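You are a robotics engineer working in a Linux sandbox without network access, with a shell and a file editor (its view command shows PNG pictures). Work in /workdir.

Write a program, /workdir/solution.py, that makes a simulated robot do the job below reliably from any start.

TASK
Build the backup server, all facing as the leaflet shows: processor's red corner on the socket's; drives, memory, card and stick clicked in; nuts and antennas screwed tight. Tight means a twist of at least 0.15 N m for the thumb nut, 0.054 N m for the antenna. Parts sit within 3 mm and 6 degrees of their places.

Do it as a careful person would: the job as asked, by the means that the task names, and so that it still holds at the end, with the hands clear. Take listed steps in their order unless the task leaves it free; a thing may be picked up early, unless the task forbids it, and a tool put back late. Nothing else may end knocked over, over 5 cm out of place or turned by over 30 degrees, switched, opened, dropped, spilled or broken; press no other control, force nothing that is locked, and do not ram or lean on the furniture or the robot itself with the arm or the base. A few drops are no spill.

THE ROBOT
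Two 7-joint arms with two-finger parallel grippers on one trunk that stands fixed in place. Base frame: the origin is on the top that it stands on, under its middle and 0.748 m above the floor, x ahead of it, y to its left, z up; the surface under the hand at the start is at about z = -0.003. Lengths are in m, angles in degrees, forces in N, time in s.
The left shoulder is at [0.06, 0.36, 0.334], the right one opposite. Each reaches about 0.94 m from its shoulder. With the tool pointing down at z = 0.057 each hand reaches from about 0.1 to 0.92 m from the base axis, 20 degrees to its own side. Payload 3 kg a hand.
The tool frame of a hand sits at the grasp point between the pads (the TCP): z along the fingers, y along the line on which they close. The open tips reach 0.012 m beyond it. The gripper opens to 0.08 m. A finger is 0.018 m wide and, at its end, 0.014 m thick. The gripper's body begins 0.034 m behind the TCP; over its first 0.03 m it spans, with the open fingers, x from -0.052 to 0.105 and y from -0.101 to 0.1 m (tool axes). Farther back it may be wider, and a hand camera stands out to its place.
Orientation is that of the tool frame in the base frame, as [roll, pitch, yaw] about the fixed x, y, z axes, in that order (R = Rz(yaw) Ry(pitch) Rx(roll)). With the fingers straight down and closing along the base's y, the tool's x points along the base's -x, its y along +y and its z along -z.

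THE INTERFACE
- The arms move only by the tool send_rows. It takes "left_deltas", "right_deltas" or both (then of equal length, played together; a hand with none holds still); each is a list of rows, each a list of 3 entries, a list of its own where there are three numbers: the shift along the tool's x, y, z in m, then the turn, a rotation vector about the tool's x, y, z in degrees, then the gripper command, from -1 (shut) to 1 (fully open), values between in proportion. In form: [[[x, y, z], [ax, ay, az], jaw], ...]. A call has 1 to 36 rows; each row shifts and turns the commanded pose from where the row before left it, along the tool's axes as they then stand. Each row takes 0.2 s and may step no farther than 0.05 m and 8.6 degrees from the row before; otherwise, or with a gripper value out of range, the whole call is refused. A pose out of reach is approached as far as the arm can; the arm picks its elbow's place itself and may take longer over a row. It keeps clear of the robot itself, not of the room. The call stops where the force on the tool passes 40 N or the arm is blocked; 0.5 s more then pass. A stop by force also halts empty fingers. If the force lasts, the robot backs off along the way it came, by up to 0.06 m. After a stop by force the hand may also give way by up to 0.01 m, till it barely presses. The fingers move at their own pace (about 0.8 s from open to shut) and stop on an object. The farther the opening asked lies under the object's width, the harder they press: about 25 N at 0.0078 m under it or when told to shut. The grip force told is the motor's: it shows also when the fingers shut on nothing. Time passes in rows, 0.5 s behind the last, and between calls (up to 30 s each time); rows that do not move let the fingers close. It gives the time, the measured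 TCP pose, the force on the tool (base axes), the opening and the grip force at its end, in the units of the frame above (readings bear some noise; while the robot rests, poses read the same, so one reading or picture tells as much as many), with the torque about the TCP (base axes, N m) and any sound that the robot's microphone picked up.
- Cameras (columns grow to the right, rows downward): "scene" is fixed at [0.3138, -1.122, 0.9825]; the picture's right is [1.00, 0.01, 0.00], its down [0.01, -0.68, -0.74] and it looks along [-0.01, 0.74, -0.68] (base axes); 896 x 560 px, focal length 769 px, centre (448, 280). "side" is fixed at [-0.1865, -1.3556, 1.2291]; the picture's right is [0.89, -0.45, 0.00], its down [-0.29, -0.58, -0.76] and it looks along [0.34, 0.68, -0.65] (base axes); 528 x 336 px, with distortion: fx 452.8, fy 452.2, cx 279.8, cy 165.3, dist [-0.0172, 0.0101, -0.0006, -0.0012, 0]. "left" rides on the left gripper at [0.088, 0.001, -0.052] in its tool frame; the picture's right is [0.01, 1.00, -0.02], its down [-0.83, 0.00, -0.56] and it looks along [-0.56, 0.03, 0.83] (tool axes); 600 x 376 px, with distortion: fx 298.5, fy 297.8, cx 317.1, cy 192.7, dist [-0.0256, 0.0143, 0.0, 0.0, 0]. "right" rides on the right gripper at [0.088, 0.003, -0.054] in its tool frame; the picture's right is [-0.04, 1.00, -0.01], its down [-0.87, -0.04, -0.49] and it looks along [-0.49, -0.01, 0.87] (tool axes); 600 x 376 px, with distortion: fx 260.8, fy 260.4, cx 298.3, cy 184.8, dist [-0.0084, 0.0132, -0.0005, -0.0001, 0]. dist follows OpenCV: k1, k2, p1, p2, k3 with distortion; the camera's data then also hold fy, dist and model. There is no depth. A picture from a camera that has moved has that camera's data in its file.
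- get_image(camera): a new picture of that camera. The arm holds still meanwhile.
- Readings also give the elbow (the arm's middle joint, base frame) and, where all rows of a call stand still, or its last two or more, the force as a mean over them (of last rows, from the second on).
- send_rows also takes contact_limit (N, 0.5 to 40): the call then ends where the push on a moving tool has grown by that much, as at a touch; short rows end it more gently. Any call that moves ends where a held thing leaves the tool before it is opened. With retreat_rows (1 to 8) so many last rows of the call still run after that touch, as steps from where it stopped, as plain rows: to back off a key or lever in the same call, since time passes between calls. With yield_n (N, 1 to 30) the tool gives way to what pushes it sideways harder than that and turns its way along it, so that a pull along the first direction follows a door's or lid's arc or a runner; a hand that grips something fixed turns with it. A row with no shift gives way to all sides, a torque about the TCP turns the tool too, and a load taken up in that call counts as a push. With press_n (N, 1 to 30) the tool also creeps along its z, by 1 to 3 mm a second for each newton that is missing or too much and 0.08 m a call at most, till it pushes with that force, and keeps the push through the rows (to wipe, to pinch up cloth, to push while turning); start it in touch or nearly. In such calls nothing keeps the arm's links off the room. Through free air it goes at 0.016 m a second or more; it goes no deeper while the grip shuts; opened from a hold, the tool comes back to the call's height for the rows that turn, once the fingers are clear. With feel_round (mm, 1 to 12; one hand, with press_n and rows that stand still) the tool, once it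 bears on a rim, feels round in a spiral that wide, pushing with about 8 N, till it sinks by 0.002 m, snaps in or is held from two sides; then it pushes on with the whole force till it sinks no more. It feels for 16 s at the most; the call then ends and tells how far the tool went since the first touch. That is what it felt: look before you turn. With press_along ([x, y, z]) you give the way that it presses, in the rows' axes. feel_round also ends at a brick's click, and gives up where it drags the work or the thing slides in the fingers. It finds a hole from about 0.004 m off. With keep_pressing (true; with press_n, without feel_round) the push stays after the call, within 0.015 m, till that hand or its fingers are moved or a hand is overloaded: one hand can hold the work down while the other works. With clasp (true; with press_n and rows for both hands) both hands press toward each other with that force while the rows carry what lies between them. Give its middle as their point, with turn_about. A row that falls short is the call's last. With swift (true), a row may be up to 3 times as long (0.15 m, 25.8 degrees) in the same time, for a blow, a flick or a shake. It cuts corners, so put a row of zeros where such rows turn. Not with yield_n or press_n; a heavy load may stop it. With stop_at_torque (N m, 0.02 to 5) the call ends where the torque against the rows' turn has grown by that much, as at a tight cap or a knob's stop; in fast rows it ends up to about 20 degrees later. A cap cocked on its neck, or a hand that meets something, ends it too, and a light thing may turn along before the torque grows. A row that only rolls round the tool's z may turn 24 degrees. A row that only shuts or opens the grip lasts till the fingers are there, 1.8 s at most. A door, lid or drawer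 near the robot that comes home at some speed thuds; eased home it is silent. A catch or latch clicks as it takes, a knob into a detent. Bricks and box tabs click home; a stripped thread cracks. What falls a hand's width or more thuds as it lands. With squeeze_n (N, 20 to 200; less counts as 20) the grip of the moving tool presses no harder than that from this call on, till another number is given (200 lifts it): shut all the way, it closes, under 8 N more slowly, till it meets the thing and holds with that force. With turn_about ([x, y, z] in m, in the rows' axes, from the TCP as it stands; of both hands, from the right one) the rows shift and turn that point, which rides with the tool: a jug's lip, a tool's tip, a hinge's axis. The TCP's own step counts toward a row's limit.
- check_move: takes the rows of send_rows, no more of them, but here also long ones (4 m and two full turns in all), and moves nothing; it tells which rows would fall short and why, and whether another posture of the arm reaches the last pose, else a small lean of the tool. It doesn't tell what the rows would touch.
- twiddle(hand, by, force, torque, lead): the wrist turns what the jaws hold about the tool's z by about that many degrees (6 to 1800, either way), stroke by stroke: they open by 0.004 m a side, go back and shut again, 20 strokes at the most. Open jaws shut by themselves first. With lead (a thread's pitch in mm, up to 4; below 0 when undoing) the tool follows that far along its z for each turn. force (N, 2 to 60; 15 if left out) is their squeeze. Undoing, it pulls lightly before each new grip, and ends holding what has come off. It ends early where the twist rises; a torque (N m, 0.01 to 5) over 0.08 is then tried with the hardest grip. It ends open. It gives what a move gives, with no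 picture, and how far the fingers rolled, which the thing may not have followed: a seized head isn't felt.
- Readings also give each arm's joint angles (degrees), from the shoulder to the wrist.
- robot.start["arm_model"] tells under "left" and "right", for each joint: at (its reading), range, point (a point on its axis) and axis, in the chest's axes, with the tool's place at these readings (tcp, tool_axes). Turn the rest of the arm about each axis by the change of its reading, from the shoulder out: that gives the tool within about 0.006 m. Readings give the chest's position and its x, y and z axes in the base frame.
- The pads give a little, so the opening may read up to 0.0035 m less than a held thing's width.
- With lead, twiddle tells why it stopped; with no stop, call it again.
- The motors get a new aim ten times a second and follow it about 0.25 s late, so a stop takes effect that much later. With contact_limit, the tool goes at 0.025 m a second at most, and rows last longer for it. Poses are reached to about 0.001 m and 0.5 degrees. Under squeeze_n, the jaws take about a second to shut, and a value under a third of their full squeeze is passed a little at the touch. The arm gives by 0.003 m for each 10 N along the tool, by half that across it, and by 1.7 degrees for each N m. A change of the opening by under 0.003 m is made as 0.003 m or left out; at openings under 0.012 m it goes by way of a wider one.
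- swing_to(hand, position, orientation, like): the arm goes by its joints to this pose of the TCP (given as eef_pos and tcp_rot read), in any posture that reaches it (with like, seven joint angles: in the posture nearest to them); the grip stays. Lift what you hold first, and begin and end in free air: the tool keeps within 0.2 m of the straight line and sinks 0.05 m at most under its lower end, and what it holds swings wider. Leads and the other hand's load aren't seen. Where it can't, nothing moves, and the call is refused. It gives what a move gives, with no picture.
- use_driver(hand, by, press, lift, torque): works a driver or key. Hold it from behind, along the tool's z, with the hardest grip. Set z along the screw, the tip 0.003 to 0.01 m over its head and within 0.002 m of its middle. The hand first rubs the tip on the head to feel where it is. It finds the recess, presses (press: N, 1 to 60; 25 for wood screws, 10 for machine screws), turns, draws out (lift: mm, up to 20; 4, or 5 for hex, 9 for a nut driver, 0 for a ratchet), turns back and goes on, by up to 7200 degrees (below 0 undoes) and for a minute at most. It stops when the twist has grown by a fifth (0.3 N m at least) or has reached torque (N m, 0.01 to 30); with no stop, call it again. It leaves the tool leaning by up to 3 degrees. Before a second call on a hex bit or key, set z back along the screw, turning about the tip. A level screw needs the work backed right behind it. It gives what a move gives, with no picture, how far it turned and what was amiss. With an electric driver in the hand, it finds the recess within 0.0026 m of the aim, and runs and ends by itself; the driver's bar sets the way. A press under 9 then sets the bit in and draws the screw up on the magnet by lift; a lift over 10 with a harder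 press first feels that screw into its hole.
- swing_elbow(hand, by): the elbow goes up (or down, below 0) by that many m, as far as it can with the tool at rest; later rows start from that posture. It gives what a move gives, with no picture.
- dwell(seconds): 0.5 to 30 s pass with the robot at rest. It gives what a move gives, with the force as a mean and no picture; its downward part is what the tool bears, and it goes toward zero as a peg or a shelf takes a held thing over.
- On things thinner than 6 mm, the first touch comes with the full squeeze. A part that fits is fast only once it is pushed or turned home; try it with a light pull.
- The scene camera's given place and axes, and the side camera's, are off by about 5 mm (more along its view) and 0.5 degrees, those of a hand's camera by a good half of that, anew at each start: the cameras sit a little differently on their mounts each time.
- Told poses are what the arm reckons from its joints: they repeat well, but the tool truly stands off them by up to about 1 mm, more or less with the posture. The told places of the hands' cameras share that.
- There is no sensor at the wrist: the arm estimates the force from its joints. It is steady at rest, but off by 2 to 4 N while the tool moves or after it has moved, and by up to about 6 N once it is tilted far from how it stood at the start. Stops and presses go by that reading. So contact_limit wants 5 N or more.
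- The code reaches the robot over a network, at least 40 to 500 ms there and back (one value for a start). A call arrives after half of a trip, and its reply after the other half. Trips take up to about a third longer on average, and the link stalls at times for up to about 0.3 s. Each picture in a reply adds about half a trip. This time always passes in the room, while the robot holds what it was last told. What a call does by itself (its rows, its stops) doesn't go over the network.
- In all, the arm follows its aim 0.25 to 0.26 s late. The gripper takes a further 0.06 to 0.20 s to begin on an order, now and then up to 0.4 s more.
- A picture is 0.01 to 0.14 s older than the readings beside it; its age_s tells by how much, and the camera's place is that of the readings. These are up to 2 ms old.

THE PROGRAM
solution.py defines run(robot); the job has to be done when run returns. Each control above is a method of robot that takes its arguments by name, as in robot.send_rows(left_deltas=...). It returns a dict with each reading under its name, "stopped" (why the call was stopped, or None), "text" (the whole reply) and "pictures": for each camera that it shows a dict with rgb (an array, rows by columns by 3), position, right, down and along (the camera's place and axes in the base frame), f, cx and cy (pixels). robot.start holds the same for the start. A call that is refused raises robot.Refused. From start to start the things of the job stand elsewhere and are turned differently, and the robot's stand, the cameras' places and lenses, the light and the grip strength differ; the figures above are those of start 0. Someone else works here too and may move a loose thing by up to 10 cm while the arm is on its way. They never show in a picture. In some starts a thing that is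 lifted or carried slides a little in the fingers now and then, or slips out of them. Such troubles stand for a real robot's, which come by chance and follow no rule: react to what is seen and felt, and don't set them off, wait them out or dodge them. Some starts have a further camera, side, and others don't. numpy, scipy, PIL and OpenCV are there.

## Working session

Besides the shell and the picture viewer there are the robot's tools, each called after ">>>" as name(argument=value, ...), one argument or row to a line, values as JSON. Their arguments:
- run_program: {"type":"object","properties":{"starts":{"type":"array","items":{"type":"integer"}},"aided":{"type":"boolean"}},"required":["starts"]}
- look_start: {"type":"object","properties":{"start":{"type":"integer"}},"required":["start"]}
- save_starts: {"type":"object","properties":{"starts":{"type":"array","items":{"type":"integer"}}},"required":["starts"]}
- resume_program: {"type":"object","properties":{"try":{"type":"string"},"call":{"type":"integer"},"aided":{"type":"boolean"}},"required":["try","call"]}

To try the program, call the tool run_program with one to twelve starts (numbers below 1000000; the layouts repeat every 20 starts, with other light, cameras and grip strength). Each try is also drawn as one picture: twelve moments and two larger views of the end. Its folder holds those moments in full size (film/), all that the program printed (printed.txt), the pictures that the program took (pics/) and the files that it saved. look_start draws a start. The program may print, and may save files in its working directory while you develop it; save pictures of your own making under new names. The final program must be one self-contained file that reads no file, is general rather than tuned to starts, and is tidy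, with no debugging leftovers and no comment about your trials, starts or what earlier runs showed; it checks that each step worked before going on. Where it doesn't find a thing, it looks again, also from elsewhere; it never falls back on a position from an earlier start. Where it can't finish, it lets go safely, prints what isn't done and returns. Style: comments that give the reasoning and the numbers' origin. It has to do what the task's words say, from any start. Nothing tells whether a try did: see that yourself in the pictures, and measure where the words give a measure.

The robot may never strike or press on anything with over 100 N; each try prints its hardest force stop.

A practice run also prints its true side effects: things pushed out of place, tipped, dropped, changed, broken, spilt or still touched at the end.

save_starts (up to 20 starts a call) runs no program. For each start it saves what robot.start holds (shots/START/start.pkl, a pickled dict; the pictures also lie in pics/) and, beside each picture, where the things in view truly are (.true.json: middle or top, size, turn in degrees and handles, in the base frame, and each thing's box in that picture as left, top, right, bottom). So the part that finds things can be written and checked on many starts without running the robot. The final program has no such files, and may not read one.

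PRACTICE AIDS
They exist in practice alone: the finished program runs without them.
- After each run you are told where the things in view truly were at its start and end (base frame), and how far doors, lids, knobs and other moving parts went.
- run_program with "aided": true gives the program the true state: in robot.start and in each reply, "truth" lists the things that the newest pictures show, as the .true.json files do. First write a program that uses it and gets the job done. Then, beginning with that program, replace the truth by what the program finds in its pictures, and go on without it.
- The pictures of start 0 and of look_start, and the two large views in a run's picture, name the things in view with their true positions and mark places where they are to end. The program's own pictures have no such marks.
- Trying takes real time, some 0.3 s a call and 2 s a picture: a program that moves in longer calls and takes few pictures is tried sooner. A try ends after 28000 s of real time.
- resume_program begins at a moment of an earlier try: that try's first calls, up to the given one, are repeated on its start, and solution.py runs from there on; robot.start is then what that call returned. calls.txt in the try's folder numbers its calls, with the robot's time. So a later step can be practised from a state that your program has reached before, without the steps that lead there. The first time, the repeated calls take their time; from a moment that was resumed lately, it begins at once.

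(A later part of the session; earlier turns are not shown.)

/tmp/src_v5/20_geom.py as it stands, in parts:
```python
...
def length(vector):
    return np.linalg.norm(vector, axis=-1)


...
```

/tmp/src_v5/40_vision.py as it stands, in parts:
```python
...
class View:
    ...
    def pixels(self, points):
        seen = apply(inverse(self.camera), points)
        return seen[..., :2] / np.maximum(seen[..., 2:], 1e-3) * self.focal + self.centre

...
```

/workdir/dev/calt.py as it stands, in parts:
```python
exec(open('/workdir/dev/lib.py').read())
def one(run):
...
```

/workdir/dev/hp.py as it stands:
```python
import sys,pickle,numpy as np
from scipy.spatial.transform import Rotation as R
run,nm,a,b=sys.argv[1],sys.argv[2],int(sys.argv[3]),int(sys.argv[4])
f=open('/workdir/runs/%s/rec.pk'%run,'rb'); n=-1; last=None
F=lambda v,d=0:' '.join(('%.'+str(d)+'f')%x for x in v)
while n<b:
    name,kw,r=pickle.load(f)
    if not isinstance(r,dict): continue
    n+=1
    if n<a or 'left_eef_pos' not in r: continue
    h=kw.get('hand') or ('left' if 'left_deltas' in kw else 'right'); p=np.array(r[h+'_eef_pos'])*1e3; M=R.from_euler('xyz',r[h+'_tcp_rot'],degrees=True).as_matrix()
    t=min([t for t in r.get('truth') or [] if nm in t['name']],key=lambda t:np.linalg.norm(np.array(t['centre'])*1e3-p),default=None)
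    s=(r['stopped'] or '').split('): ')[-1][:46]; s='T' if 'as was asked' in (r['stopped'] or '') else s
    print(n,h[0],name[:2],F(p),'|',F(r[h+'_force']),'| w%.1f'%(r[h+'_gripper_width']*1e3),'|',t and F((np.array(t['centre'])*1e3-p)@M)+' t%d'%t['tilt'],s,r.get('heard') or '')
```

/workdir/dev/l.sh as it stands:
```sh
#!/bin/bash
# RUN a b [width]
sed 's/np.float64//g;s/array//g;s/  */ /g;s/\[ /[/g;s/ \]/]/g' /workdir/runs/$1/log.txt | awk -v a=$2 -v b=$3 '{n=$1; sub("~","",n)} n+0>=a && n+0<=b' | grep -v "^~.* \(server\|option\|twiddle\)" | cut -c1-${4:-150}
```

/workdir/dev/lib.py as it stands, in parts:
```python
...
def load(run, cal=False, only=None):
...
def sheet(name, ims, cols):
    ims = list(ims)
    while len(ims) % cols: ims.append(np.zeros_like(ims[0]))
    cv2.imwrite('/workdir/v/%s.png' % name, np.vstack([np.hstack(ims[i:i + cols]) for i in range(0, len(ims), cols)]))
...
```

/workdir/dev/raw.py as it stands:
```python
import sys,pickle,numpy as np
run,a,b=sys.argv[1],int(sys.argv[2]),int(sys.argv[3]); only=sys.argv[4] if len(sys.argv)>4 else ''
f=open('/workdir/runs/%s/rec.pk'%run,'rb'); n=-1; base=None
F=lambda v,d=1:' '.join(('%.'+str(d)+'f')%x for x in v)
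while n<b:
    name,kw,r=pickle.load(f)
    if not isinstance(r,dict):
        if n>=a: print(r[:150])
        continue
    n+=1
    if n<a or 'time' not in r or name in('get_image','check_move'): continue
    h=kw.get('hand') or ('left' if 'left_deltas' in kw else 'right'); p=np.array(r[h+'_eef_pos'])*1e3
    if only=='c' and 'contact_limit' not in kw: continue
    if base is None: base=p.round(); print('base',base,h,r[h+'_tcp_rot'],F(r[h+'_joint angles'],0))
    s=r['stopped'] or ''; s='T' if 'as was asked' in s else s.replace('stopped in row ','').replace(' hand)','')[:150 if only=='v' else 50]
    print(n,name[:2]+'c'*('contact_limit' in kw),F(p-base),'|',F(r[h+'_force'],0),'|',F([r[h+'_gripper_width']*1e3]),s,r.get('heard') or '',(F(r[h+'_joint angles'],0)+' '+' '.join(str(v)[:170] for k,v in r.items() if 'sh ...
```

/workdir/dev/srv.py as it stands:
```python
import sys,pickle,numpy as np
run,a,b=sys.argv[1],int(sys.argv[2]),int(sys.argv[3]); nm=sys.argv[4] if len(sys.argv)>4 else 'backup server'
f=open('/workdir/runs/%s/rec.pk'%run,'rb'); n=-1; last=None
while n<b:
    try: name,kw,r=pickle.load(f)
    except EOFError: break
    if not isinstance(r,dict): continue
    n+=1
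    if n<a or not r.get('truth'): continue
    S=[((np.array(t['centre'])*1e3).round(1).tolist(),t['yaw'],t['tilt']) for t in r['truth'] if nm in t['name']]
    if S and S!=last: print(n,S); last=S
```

```bash
cd /workdir && python3 dev/hp.py 033_start91 memory 149 175; python3 dev/srv.py 033_start91 100 230; bash dev/l.sh 033_start91 418 660 140 | grep -av "found\|untwist\|^~"; echo; python3 dev/raw.py 033_start89 152 177 v; bash dev/l.sh 033_start89 130 260 140 | grep -av "^~"
```

```text
149 r se 119 229 33 | -1 1 2 | w14.8 | -10 0 19 t0  
150 r se 119 229 33 | -1 1 2 | w2.3 | -10 1 19 t0  
151 r se 119 229 57 | -2 -2 1 | w2.3 | -10 1 20 t0  
152 r se 247 -25 180 | -0 -2 1 | w2.3 | -7 -0 23 t8  
154 r se 246 -24 68 | 0 -0 2 | w2.3 | -7 -0 23 t8  
156 r se 246 -25 62 | -0 -0 1 | w2.3 | -8 0 24 t8  
157 r se 247 -25 52 | -2 -2 13 | w2.3 | -7 -1 23 t7  
158 r se 247 -26 57 | 0 0 0 | w1.9 | -6 -0 26 t7  
159 r se 247 -26 56 | -0 0 2 | w1.9 | -6 -0 26 t7 T 
160 r se 246 -26 60 | 1 0 0 | w1.9 | -6 -0 27 t7  
161 r se 246 -24 56 | -2 -1 11 | w1.9 | -6 0 27 t7  
162 r se 246 -25 60 | -1 1 -1 | w1.9 | -6 0 26 t7  
163 r se 246 -25 56 | -2 -2 7 | w1.9 | -6 -1 27 t7  
164 r se 247 -25 60 | -2 1 1 | w1.9 | -6 -1 26 t7  
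165 r se 247 -25 56 | -3 -1 8 | w1.9 | -6 -0 26 t7  
166 r se 246 -24 60 | -1 1 2 | w1.9 | -6 0 26 t7  
167 r se 245 -24 56 | -3 -1 9 | w1.9 | -6 0 26 t7  
168 r se 246 -26 60 | -0 2 0 | w1.9 | -6 -0 26 t7  
169 r se 246 -26 56 | -3 2 10 | w1.9 | -6 -0 26 t7  
170 r se 247 -25 61 | -1 -0 -0 | w1.9 | -6 -1 26 t7  
171 r se 247 -24 56 | -3 0 11 | w1.9 | -7 -0 26 t7  
172 r se 245 -25 60 | 1 2 -0 | w1.9 | -6 0 26 t7  
173 r se 245 -25 56 | -2 -0 6 | w1.9 | -6 -0 27 t7  
174 r se 247 -26 60 | 0 1 0 | w1.9 | -6 -1 26 t7  
175 r se 247 -26 56 | -3 -1 11 | w1.9 | -6 -0 26 t7  
100 [([279.0, -97.0, 33.0], -26.0, 0)]
431 pushed 13 ((-0.0), 20) ((-0.2), 22) ((-1.0), 23) [-4.3 2.7] [-1. 0. -1. 0.1 0.6 0.1] snap
434 == memory module [198. 262. 18.] 628s
473 == network card [239. -475. 26.] 699s
473 option (99, (11.4)) right w 5 lean 45 along 0
508 == coin cell [159. 161. 12.] 757s
508 option (82, (18.9)) left w 3 lean 25 along 0
535 == heat sink [263. 269. 17.] 813s
556 server 2 [0.2 -0.2 0.1 -0. -0. 0.] [(0.41), (0.41)]
566 == cooling fan [346. 283. 9.] 878s
589 server 2 [0. 0.1 -0.2 -0. -0. 0.] [(0.41), (0.41)]
597 == thumb nut [280. 148. 11.] 939s
608 pre 0.03 [0.8 -39.6 -0.7] y0 t0
614 located 2 [0. 0. 0. 0. 0. 0.] 0.01 0.4 0 [0.8 -39.6 -0.7] y0 t0 
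614 MOVED thumb nut [0.8 -39.6 -0.7] y0 t0
632 TROUBLE it was moved
633 == thumb nut [361. 169. 11.] 975s
656 pushed 3 ((4.6), 3) ((4.6), 4) ((4.6), 8) [-0.8 0.7] [-0.1 0.1 4.6 0.1 -0. -0.2] 

base [284. 390.  29.] right [-180.0, -0.2, -5.7] 63 71 20 52 -23 60 -93
152 se -0.3 0.1 -0.4 | 2 0 0 | 70.3   63 71 20 52 -23 60 -93 
153 se -0.3 0.3 23.3 | 1 -1 -2 | 69.7   62 68 21 54 -22 61 -93 
154 se -120.2 -299.0 146.2 | 1 -1 -1 | 69.7   52 1 25 144 -0 35 -26 
156 se -120.1 -298.7 37.1 | 2 -1 -2 | 69.7   59 18 16 144 -15 19 -15 
158 se -119.7 -299.2 32.9 | 0 -4 4 | 69.7   59 19 15 143 -16 19 -15 
159 sec -120.8 -296.7 30.0 | 0 -2 -1 | 69.7 T  59 20 15 143 -16 18 -14 
160 se -120.2 -298.7 30.1 | 1 -1 -12 | 69.7   59 20 15 143 -16 18 -15 
161 se -120.4 -298.5 37.4 | 3 -2 -2 | 69.7   58 18 16 144 -15 19 -15 
162 se -120.3 -298.4 37.5 | 3 -2 -2 | 69.7   58 18 16 144 -15 19 -15 
163 se -120.2 -298.3 77.5 | 2 1 -3 | 69.7   55 12 20 144 -9 25 -20 
164 se -119.8 -299.1 146.6 | -1 -2 -2 | 69.7   53 1 24 144 -0 35 -26 
166 se -120.0 -299.3 37.4 | 1 -2 -2 | 69.7   57 18 17 144 -16 19 -15 
168 se -120.2 -299.5 32.8 | -1 -3 5 | 69.7   57 19 17 143 -17 19 -15 
169 sec -120.7 -297.9 29.9 | 0 -2 1 | 69.7 T  58 20 16 143 -17 18 -14 
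170 se -120.3 -299.2 30.1 | -2 -0 -12 | 69.7   57 20 17 143 -17 18 -14 
171 se -119.5 -298.4 38.3 | 3 -3 -2 | 69.7   57 18 17 144 -16 19 -15 
172 se -119.7 -298.7 37.9 | 2 -3 -2 | 69.7   57 18 17 144 -16 19 -15 
173 se -119.9 -299.1 78.0 | 0 -2 -2 | 69.7   54 12 22 145 -10 25 -19 
174 se -1.4 0.0 33.7 | 1 0 -1 | 69.2   61 68 24 55 -25 62 -92 
175 sec -1.3 0.9 15.9 | 1 -2 -0 | 69.2 T  61 70 23 53 -25 61 -92 
176 se -1.1 0.2 15.8 | 1 -2 -1 | 76.2   61 70 23 52 -25 62 -92 
177 se -0.6 0.7 70.7 | 0 -2 -3 | 76.2   60 65 24 55 -24 65 -92 
137 == memory module [283. 390. 19.] 216s
161 TROUBLE the hand fell short
163 == memory module [164. 91. 57.] 263s
171 TROUBLE the hand fell short
177 == memory module [283. 391. 36.] 290s
185 located 2 [0. 0. 0. 0. 0. 0.] 0.27 0.4 0 [-0.9 -0.2 -17.] y0 t0 
185 MOVED memory module [-0.9 -0.2 -17.] y0 t0
207 found memory module 0.65 2 (([0.91, 0.65]), ([283.8, 389.6, 2.8, 0. , 0. , 84.4]), '[0.4 0.8 -0.3] y0 t0')
242 pushed 12 ((2.1), 22) ((1.9), 23) ((0.2), 21) [0. -2.6] [-0. 0.8 0.2 0.2 0. 0.1] snap
245 == memory module [347. 396. 19.] 396s
247 option (70, (9.5)) right w 3 lean 15 along 0
```

```bash
cd /workdir && cat dev/txt.py; python3 dev/txt.py 033_start89 158 159 160 | cut -c1-700; python3 dev/hp.py 033_start89 memory 152 163; python3 dev/hp.py 033_start89 memory 222 232; ls runs/033_start89/pics | sed -n 36,44p; python3 dev/srv.py 033_start89 100 230
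```

```text
import sys,pickle
run=sys.argv[1]; want=[int(a) for a in sys.argv[2:]]
f=open('/workdir/runs/%s/rec.pk'%run,'rb'); n=-1
while n<max(want):
    name,kw,r=pickle.load(f)
    if not isinstance(r,dict): continue
    n+=1
    if n in want:
        h=kw.get('hand') or ('left' if 'left_deltas' in kw else 'right'); o='right' if h=='left' else 'left'
        print(n,name,{k:v for k,v in r.items() if k not in('text','pictures','truth','arm_model') and not k.startswith(o) and not k.startswith('chest')})
158 send_rows {'stopped': None, 'time': 254.7, 'right_eef_pos': [0.1643, 0.0908, 0.0619], 'right_tcp_rot': [-180.0, 0.1, -76.9], 'right_force': [0.4, -3.6, 3.6], 'right_ft_torque': [0.15, 0.2, 0.06], 'right_gripper_width': 0.0697, 'right_grasp_force': 25.4, 'right_joint angles': [58.9, 19.1, 15.4, 143.3, -15.5, 18.7, -14.9], 'right_elbow': [0.1341, -0.196, 0.607], "right joints allow a turn about the tool's z of": [180.0, -230.0]}
159 send_rows {'stopped': "stopped in row 7 (right hand): the force on the tool changed by as much as was asked; the commanded pose now lies on the row's line, as far along as the tool got", 'time': 256.6, 'right_eef_pos': [0.1632, 0.0933, 0.059], 'right_tcp_rot': [-179.9, 0.2, -76.9], 'right_force': [0.4, -2.0, -0.6], 'right_ft_torque': [0.26, -0.17, -0.06], 'right_gripper_width': 0.0697, 'right_grasp_force': 25.7, 'right_joint angles': [59.4, 19.8, 15.0, 142.9, -16.2, 18.3, -14.2], 'right_elbow': [0.1341, -0.1932, 0.604], "right joints allow a turn about the tool's z of": [180.0, -230.0], 'stopped in row 7 (right hand)': "the force on the tool changed by as much as was asked; the commanded
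160 send_rows {'stopped': None, 'time': 257.8, 'right_eef_pos': [0.1638, 0.0913, 0.0591], 'right_tcp_rot': [-180.0, 0.2, -76.7], 'right_force': [0.6, -0.6, -12.5], 'right_ft_torque': [0.14, 0.15, 0.11], 'right_gripper_width': 0.0697, 'right_grasp_force': 25.1, 'right_joint angles': [58.9, 19.6, 15.3, 143.3, -15.9, 18.3, -14.7], 'right_elbow': [0.135, -0.1941, 0.605], "right joints allow a turn about the tool's z of": [180.0, -230.0]}
152 r se 284 390 29 | 2 0 0 | w70.3 | -1 0 9 t0  
153 r se 284 390 52 | 1 -1 -2 | w69.7 | -1 0 22 t0  
154 r se 164 91 175 | 1 -1 -1 | w69.7 | -1 1 22 t0  
156 r se 164 91 66 | 2 -1 -2 | w69.7 | -1 -0 22 t0  
158 r se 164 91 62 | 0 -4 4 | w69.7 | -0 0 22 t0  
159 r se 163 93 59 | 0 -2 -1 | w69.7 | 2 -0 22 t4 T 
160 r se 164 91 59 | 1 -1 -12 | w69.7 | 0 1 22 t2  
161 r se 164 92 66 | 3 -2 -2 | w69.7 | 1 -0 21 t2  
162 r se 164 92 66 | 3 -2 -2 | w69.7 | 1 -0 21 t2  
163 r se 164 92 106 | 2 1 -3 | w69.7 | 1 -0 21 t2  
222 r se 284 389 28 | 0 -2 -0 | w80.1 | -1 -1 9 t0  
223 r se 284 389 28 | 1 -1 -1 | w70.3 | -1 -0 8 t0  
224 r se 284 389 52 | 1 -1 -4 | w70.3 | -0 0 8 t0  
225 r se 165 90 174 | -0 1 0 | w70.3 | -0 1 8 t0  
227 r se 164 90 64 | 2 -2 0 | w70.3 | -0 -0 8 t0  
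229 r se 164 89 59 | 0 -1 1 | w70.3 | -1 -0 8 t0  
230 r se 164 89 48 | -0 -5 8 | w70.3 | -0 -0 9 t2  
231 r se 164 89 45 | 1 -0 2 | w70.3 | -0 -0 8 t2 T 
232 r se 164 89 45 | 0 -5 7 | w70.3 | -0 -0 8 t3  
057_right.png
060_right.json
060_right.png
063_right.json
063_right.png
067_right.json
067_right.png
070_right.json
070_right.png
100 [([260.0, 57.0, 36.0], 13.0, 0)]
160 [([260.0, 56.0, 36.0], 13.0, 0)]
171 [([260.0, 56.0, 36.0], 14.0, 0)]
```

```bash
cd /workdir && cat > dev/slides.py <<'E'
import sys,pickle,numpy as np
from scipy.spatial.transform import Rotation as R
names=['processor','memory module','network card','coin cell','heat sink','cooling fan','thumb nut','antenna','boot stick','hard drive']
for run in sys.argv[1:]:
    f=open(run+'/rec.pk','rb'); n=-1; last={}; out=[]
    while True:
        try: name,kw,r=pickle.load(f)
        except Exception: break
        if not isinstance(r,dict): continue
        n+=1
        if 'left_eef_pos' not in r or name in('get_image','check_move','start'): continue
        h=kw.get('hand') or ('left' if 'left_deltas' in kw else 'right'); p=np.array(r[h+'_eef_pos'])*1e3; M=R.from_euler('xyz',r[h+'_tcp_rot'],degrees=True).as_matrix()
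        if 'left the tool' in (r['stopped'] or '') and h in last: out.append('%d %s OUT'%(n,last[h][0][-6:]))
        t=min([t for t in r.get('truth') or [] if t['name'] in names],key=lambda t:np.linalg.norm(np.array(t['centre'])*1e3-p),default=None)
        if t is None or r[h+'_grasp_force']<12 or r[h+'_gripper_width']<.001 or np.linalg.norm(np.array(t['centre'])*1e3-p)>70: last.pop(h,None); continue
        q=(np.array(t['centre'])*1e3-p)@M; lean=np.degrees(np.arccos(-M[2,2])); up=M[2]
        if h in last and last[h][0]==t['name'] and 'contact_limit' not in kw and np.linalg.norm(p-last[h][4])>10:
            d=q-last[h][1]; same=np.linalg.norm(up-last[h][3])<.03
            if np.linalg.norm(d)>2.2 or same and abs(t['tilt']-last[h][2])>2 and t['name']!='coin cell': out.append('%d %s w%d %s t%s'%(n,t['name'][-6:],r[h+'_gripper_width']*1e3,d.round().astype(int).tolist(),t['tilt']-last[h][2] if same else '?'))
        last[h]=t['name'],q,t['tilt'],up,p
    if out: print(run[-11:],'; '.join(out))
E
python3 dev/slides.py runs/01[56]_* runs/020_* runs/027_* runs/033_*
```

```text
015_start33 276 ng fan w50 [1, 0, 3] t1; 358  stick OUT
016_start26 919 t sink w49 [1, -1, -19] t?; 1151 ng fan w50 [1, 0, -7] t0
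016_start31 3922  drive w65 [-2, 0, 4] t?; 4082  drive w65 [-2, 0, 4] t?
016_start33 1026 ng fan OUT
020_start59 303 t sink OUT; 339 t sink OUT; 487 mb nut w19 [-1, 0, 2] t5; 488 mb nut w20 [0, -1, 2] t16; 491 mb nut OUT; 893  drive w68 [-1, -1, -2] t0
027_start72 120 cessor OUT; 198 module w69 [0, 0, 4] t0; 295 t sink OUT; 331 t sink OUT; 557 ng fan w50 [-1, 0, 7] t1
027_start76 308 ng fan OUT; 1014  drive OUT
027_start79 291 n cell OUT; 329 n cell OUT; 372 module w2 [-1, 0, 1] t3
033_start83 828  stick OUT; 880  drive OUT
033_start88 123 cessor w37 [0, 0, 1] t4; 164 cessor OUT
033_start89 153 module w69 [0, 0, 14] t0; 174 module w69 [0, 0, 3] t0; 428 ng fan w51 [-1, -1, 2] t0
033_start91 152 module w2 [2, -2, 3] t8
033_start92 230 k card w4 [-2, -3, 1] t0; 339 ng fan w50 [2, -1, 1] t0; 453 mb nut w21 [2, 2, 0] t0; 898  stick w17 [1, 2, 1] t?; 913  stick w17 [-3, 0, 0] t?
033_start95 953 module OUT; 1219 ng fan OUT; 1627  stick w7 [1, 0, 2] t?; 1711  drive OUT/workdir/dev/slides.py:16: RuntimeWarning: invalid value encountered in arccos
  q=(np.array(t['centre'])*1e3-p)@M; lean=np.degrees(np.arccos(-M[2,2])); up=M[2]
```

```bash
cd /workdir && bash dev/l.sh 033_start95 112 145 130; bash dev/l.sh 033_start95 945 3000 130 | grep -av "^~\|found processor\|run down\|twiddle\|option"; echo;  bash dev/l.sh 033_start83 820 3000 130 | grep -av "^~\|run down\|twiddle\|option"
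```

```text
~113 width 35.5 36.5 28.7 [1.3 0.7 -0.2]
~116 untwist 50 [-14. 16. 33. 159. -74. 10. 90.] [56. -30. -26. 166. -24. 40. 51.]
121 STOP stopped in row 1 (left hand): the held thing left the tool; the commanded pose is now the measured one None [387. 37. 48.
121 TROUBLE stopped in row 1 (left hand): the held thing left the tool; the commanded pose i
~130 seated [-0.3 -0.4 0.3] 0.5 0.68 true [0.3 0.5 1.1] y0 t0
130 == processor [387. 37. 37.] 189s
~132 untwist 120 [116. 28. -66. 142. 46. 36. -95.] [50. -12. -5. 139. -1. 53. -62.]
141 width 0.0 36.5 22.6 [-0.9 -1.3 1.4]
141 TROUBLE the fingers did not close on it
144 == processor None 212s
953 STOP stopped in row 12 (right hand): the held thing left the tool; the commanded pose is now the measured one None [376. -49. 
953 TROUBLE stopped in row 12 (right hand): the held thing left the tool; the commanded pose
962 seated [-1. -0.6 -3.4] 6.1 0.49 true [1. -24.1 -16.3] y2 t90
962 == memory module [376. -49. 29.] 1169s
973 width 0.0 66.0 22.3 [-0.5 0.1 0.4]
973 TROUBLE the fingers did not close on it
976 == memory module None 1194s
994 found memory module 0.57 0 (([0.25, 0.7]), ([374.5, -57.2, 11.6, 89.9, -4. , -4.]), '[1. 1.4 0.2] y0 t90')
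1004 located 2 [0.4 1. 0.3 0. -0.2 -0.] 0.75 0.4 90 [0.6 0.4 -0.2] y0 t90 
1012 open place [180. -160. -5.]
1016 TROUBLE no hand gets it to its seat
1019 == memory module [180. -160. -4.] 1298s
1022 pick (11, (5.9)) left w 31 lean 0 [0. 10.8 15.6 -0. 127.3 -127.3]
1028 located 2 [0. -1.2 0.1 0.1 0.2 0.1] 0.83 0.27 90 [-0.7 -0.1 -0.6] y0 t90 
1032 STOP stopped in row 4 (left hand): the force on the tool passed its limit at 40 N (the readings are from after the None [181.
1037 meeting 66 [0. 0. 26.6 -119.3 119.3 15.7] [379.2 0.2 310.5 37.4 2.1 -0.7]
1044 offered 2 [0.2 1.3 -0.5 1.3 0.1 -0.2] 0.65 [0.4 0.4 0.6] y0 t38
1072 == memory module [323. 296. 17.] 1395s
1106 == network card [261. -426. 23.] 1444s
1118 located 2 [0.6 1.7 1.3 0. 0. -0.4] 0.58 0.27 4 [-0.5 -0.2 0.3] y0 t4 [0.0, -0.32]
1144 == coin cell [289. 189. 10.] 1515s
1146 untwist 50 [-20. 31. 64. 147. -56. 17. -185.] [127. -28. -76. 150. -33. 31. -200.]
1158 located 2 [-0.9 0.9 0.7 0. 0. 3.7] 0.41 0.27 0 [-0.2 -1.6 1.] y-4 t1 
1161 pre 0.4 [-0.2 -1.6 1.] y-4 t1
1174 == heat sink [416. 299. 15.] 1579s
1202 == cooling fan [504. 295. 7.] 1631s
1219 STOP stopped in row 7 (left hand): the held thing left the tool; the commanded pose is now the measured one thud [500. 279. 1
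1219 TROUBLE stopped in row 7 (left hand): the held thing left the tool; the commanded pose i
1220 == cooling fan None 1658s
1238 found cooling fan 0.81 2 (([0.53, 0.81]), ([502.9, 295.7, 1.2, 0. , 0. , 87.4]), '[-0.7 -0.1 1.] y1 t0')
1263 == thumb nut [393. 148. 9.] 1711s
1276 width 19.2 23.0 29.3 [-0.8 -1.5 0.3]
1286 pushed 3 ((4.5), 1) ((4.5), 4) ((4.5), 7) [-2.9 0.9] [-0.5 0.2 4.5 -0.2 -0.1 -0.1] 
1345 == thumb nut [466. 168. 9.] 1837s
1358 width 20.2 23.0 28.6 [-1.7 -2.1 0.]
1361 server 1 [0.6 -2.2 0.1 -0. 0. 0.9] [(0.58), (0.58)]
1368 pushed 3 ((4.4), 0) ((4.4), 3) ((4.4), 6) [-2.8 0.1] [0.1 0.6 4.4 0. 0. -0.] 
1441 == thumb nut [352. 46. 68.] 1998s
1450 width 19.7 23.0 28.9 [-0.7 -1. 0.1]
1471 == antenna [452. -310. 42.] 2054s
1496 pushed 3 ((3.5), 1) ((3.5), 3) ((3.4), 6) [-3.2 1.7] [0. 0. 3.4 -0.1 -0.2 -0.] 
1540 == antenna [465. -421. 42.] 2198s
1551 located 2 [0.6 0.6 8.2 0. 0. -0.2] 0.54 0.27 0 [-201.7 375.8 22.] y0 t0 
1554 pre 0.46 [-201.7 375.8 22.] y0 t0
1566 pushed 3 ((2.5), -1) ((2.5), 3) ((2.4), 6) [-2.9 -1.7] [-0.4 -0.2 2.4 -0.1 -0.1 0.2] 
1612 == boot stick [338. -432. 26.] 2357s
1620 located 2 [0.6 -0.8 0.7 0. 0. -2.2] 0.41 0.27 0 [-0. -0.4 0.6] y0 t0 
1683 entered 26 [-0.3 -0.1 1.4] [-0.7 0.2 1.4] [-2.1 0.1 -1.6]
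1688 == hard drive [235. -317. 50.] 2490s
1702 located 2 [-1. 0.3 -0.2 -0. -0. -0.] 0.64 0.27 0 [0.4 -1. 1.] y0 t0 [0.47, 0.0]
1711 STOP stopped in row 16 (left hand): the held thing left the tool; the commanded pose is now the measured one thud [279. -89. 
1711 TROUBLE stopped in row 16 (left hand): the held thing left the tool; the commanded pose 
1712 == hard drive None 2544s
1733 found hard drive 0.53 0 (([0.28, 0.61]), ([325.7, -131.7, -2.2, -27.5, -111.8, 111.8]), '[-0.4 -1.2 -1.2] y33 t90')
1739 pick (12, (4.4)) left w 68 lean 0 [0. -7.7 48.7 -69.3 69.3 69.3]
1745 located 2 [-0.3 -0.4 96.9 180. 0. -0.] 0.68 0.27 90 [-0.1 0.8 0.6] y33 t90 [0.0, -0.4]
1746 pick (12, (4.8)) left w 68 lean 0 [0. 7.7 48.7 69.3 -69.3 69.3]
1752 located 2 [0.1 0.1 -0.2 -0. 0. 0.] 0.59 0.27 90 [-0.2 0.7 0.8] y33 t90 [0.0, -0.4]
1761 meeting 68 [0. 0. 91.9 -119.3 119.3 15.7] [368.9 19.6 286.6 36.6 9.6 29.]
1768 offered 2 [-0.1 2. -1. 0.6 0.5 -0.2] 0.49 [-0.1 -0.3 1.7] y-180 t142
1797 pushed 13 ((-1.2), 29) ((-1.1), 30) ((-6.2), 18) [-3.1 -0.2] [-0.2 -0.6 -6.2 0.3 0.2 0.] 
1806 seated [-0.5 -0.5 0.2] 179.9 0.59 true [0.8 -0.7 0.9] y-180 t180
1806 TROUBLE it is not home
1807 == hard drive [269. 23. 62.] 2737s
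1820 located 2 [-0.4 0.9 -3.3 -0.6 0.8 -179.9] 0.75 0.4 0 [0.2 0.1 4.] y180 t180 [-0.3, 0.0]
1828 located 2 [0.2 0.3 -0. -0. -0. -0.] 0.81 0.4 0 [-0.1 -0.2 4.] y-180 t180 [0.0, -0.31]
1831 pre 0.57 [-0.1 -0.2 4.] y-180 t180
1872 pushed 30 ((10.9), 14) ((10.4), 16) ((8.7), 14) [-1.2 -4.4] [8.3 -1.4 8.3 0.1 0.5 0.1] 
1881 seated [0.1 -0.1 11.4] 0.9 0.22 true [11.5 0.5 15.3] y-180 t147
1881 TROUBLE it is not home
1882 == hard drive None 2833s
1900 found hard drive 0.13 0 None
1957 found hard drive 0.25 0 None
1957 TROUBLE it is nowhere to be seen
1958 == hard drive None 2933s
1979 found hard drive 0.13 0 None
2036 found hard drive 0.16 0 None
2036 TROUBLE it is nowhere to be seen
2037 == hard drive None 3050s
2058 found hard drive 0.13 0 None
2115 found hard drive 0.23 0 None
2115 TROUBLE it is nowhere to be seen
2116 == hard drive None 3172s
2137 found hard drive 0.12 0 None
2194 found hard drive 0.23 0 None
2194 TROUBLE it is nowhere to be seen
2195 == hard drive None 3291s
2216 found hard drive 0.26 0 None
2216 TIME UP
2216 END 3316s

828 STOP stopped in row 5 (right hand): the held thing left the tool; the commanded pose is now the measured one thud [332. -158. 
828 TROUBLE stopped in row 5 (right hand): the held thing left the tool; the commanded pose 
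837 seated [-0.9 0.4 9.9] 2.3 0.68 true [-0.8 0.2 9.8] y0 t2
837 == boot stick [333. -158. 46.] 1601s
859 pushed 13 ((1.7), 17) ((0.9), 18) ((0.9), 24) [-3.3 -1.7] [0.5 0.6 0.9 0.1 -0.1 -0.2] snap
862 == hard drive [241. -289. 47.] 1635s
880 STOP stopped in row 28 (left hand): the held thing left the tool; the commanded pose is now the measured one None [242. -288. 
880 TROUBLE stopped in row 28 (left hand): the held thing left the tool; the commanded pose 
883 == hard drive None 1679s
905 found hard drive 0.65 2 (([0.93, 0.65]), ([241.4, -288.7, -1. , 0. , 0. , 90.1]), '[-0.3 -0.6 -0.3] y0 t0')
943 == hard drive [289. -288. 47.] 1786s
974 == hard drive [337. -288. 47.] 1838s
1003 == hard drive [385. -288. 47.] 1888s
1049 VERDICT [('cooling fan', 0, [0.1, 0.2, 2.7], 0, 6), ('thumb nut', 0, 'missing')]
1052 END 1973s
```

```bash
cd /workdir && cat > dev/crops.py <<'E'
exec(open('/workdir/dev/lib.py').read())
# RUN name zoom calls... : crops round the true place of the thing of that name nearest to the hand
run='/workdir/runs/'+sys.argv[1]; z=float(sys.argv[3]); ns=[int(a) for a in sys.argv[4:]]
if len(ns)==2 and ns[1]<0: ns=range(ns[0],-ns[1]+1)
views,mounts,T=load(run,cal=True,only=ns); ims=[]
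for v in views:
    ts=[t for t in v.truth if sys.argv[2] in t['name']]
    if not ts: continue
    t=min(ts,key=lambda t:length(v.pixels(np.array(t['centre'])*1e3)-v.centre)+length(np.array(t['centre'])*1e3-v.eye)); P=np.array(t['centre'])*1e3
    im=cv2.resize((255*(v.rgb[:,:,::-1]/255)**.6).astype(np.uint8),None,fx=z,fy=z,interpolation=cv2.INTER_CUBIC)
    im=np.ascontiguousarray(cv2.getRectSubPix(im,(320,320),tuple(v.pixels(P)*z))[::-1,::-1]); cv2.putText(im,str(v.n),(3,14),0,.5,(0,0,255)); ims.append(im); print(v.n,P,t['yaw'],t['tilt'])
sheet('a',ims[:8],4)
E
python3 dev/crops.py 033_start95 drive 1.0 1740 -1770
```

```text
1742 [ 304. -174.   -1.] 95.0 90
1745 [ 304. -174.   -1.] 95.0 90
1749 [ 304. -174.   -1.] 95.0 90
1752 [ 304. -174.   -1.] 95.0 90
1755 [ 304. -174.   -1.] 95.0 90
1765 [384.  -5. 326.] 120.0 142
1768 [384.  -5. 326.] 120.0 142
```

View /workdir/v/a.png

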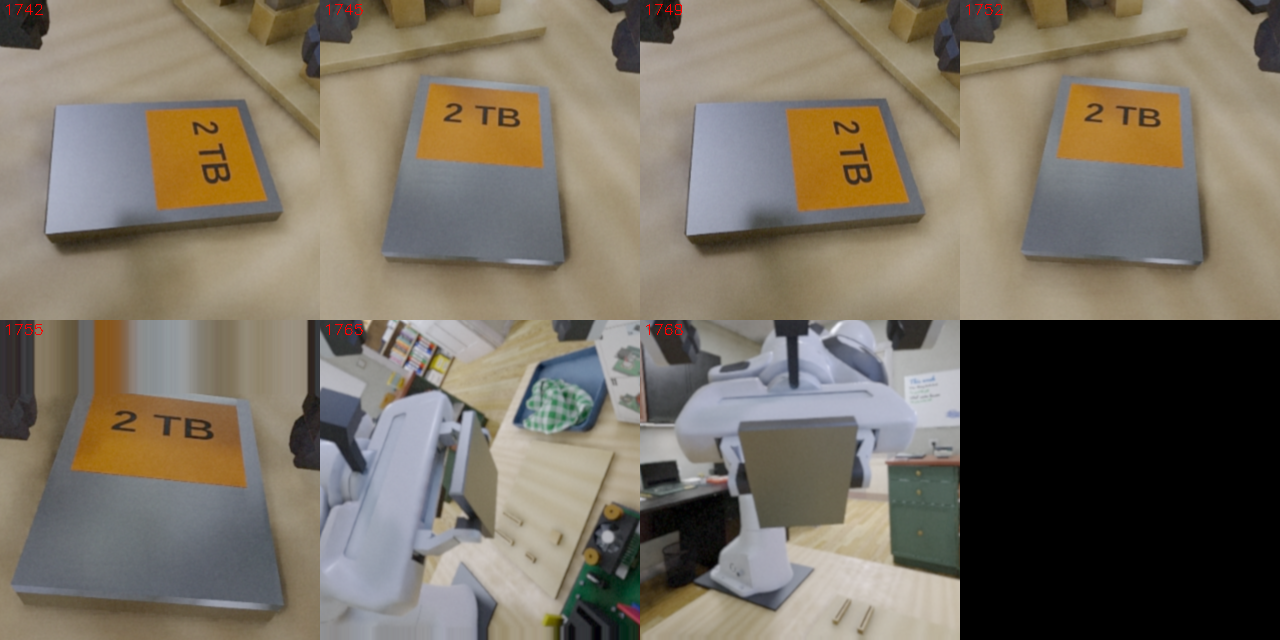

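```bash
cd /workdir && python3 dev/crops.py 033_start95 memory 1.3 1001 1004 1041 1044 1054 1056 >/dev/null; cp v/a.png v/b.png; grep -a -A8 "== network" runs/0{27,33}*/log.txt | grep -a "width" | sed 's/runs.//;s/.log.txt//' | cut -c1-40 | tr '\n' ';'; python3 dev/crops.py 033_start83 nut 2 420 -432; cp v/a.png v/c.png;  python3 -c "
import cv2,numpy as np
cv2.imwrite('v/a.png',np.vstack([cv2.imread('v/b.png'),cv2.imread('v/c.png')]))"; bash dev/l.sh 033_start83 415 460
```

```text
027_start60-~267   width 4.9 5.5 35.6 [ ;027_start60-~309   width 54.9 55.0 35.7 ;027_start60-~345   width 54.9 55.0 36.5 ;027_start60-~379   width 54.9 55.0 35.4 ;027_start60-~416   width 54.9 55.0 36.6 ;027_start60-~450   width 54.9 55.0 35.9 ;027_start60-~483   width 54.9 55.0 36.1 ;027_start65-~230   width 4.8 5.0 23.8 [ ;027_start66-~266   width 71.8 71.5 36.8 ;027_start68-218   width 1.8 5.8 38.1 [ 2;027_start71-~264   width 4.7 5.2 24.2 [-;027_start72-~230   width 4.9 5.5 42.7 [ ;027_start76-~214   width 4.7 5.2 29.0 [-;027_start79-~225   width 4.7 5.5 30.8 [-;027_start79-~249   width 4.7 5.5 31.1 [-;033_start81-~1936   width 5.0 5.5 44.1 [;033_start83-~220   width 4.5 5.2 44.3 [-;033_start89-~333   width 55.2 56.0 27.1 ;033_start91-~486   width 4.6 5.2 31.0 [ ;033_start92-~228   width 4.8 5.5 44.0 [3;033_start95-~1123   width 4.8 5.2 29.0 [;033_start96-~243   width 4.6 5.2 28.1 [-;423 [441. 152.  -1.] 116.0 0
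426 [441. 152.  -1.] 116.0 0
429 [441. 152.  -1.] 116.0 0
416 run down [-1.4 0.2 -0.2] 
418 == thumb nut [441. 152. -1.] 749s
~426 located 2 [-0. 0.4 -0.6 0. -0. -4.2] 0.54 0.27 0 [0.1 -0.9 0.5] y0 t0 
~429 pre 0.58 [0.1 -0.9 0.5] y0 t0
430 TROUBLE the hand fell short
433 == thumb nut [440. 152. -2.] 768s
~441 located 2 [-0.5 -0.5 0. -0. 0. -1.9] 0.55 0.27 0 [0.6 -0.4 0.5] y0 t0 
~444 pre 0.69 [0.6 -0.4 0.5] y0 t0
445 TROUBLE the hand fell short
448 == thumb nut [440. 152. -2.] 786s
~456 located 2 [0.1 0.3 0. 0. 0. -2.] 0.53 0.27 0 [0.5 -0.7 0.5] y0 t0 
~459 pre 0.62 [0.5 -0.7 0.5] y0 t0
460 TROUBLE the hand fell short
```

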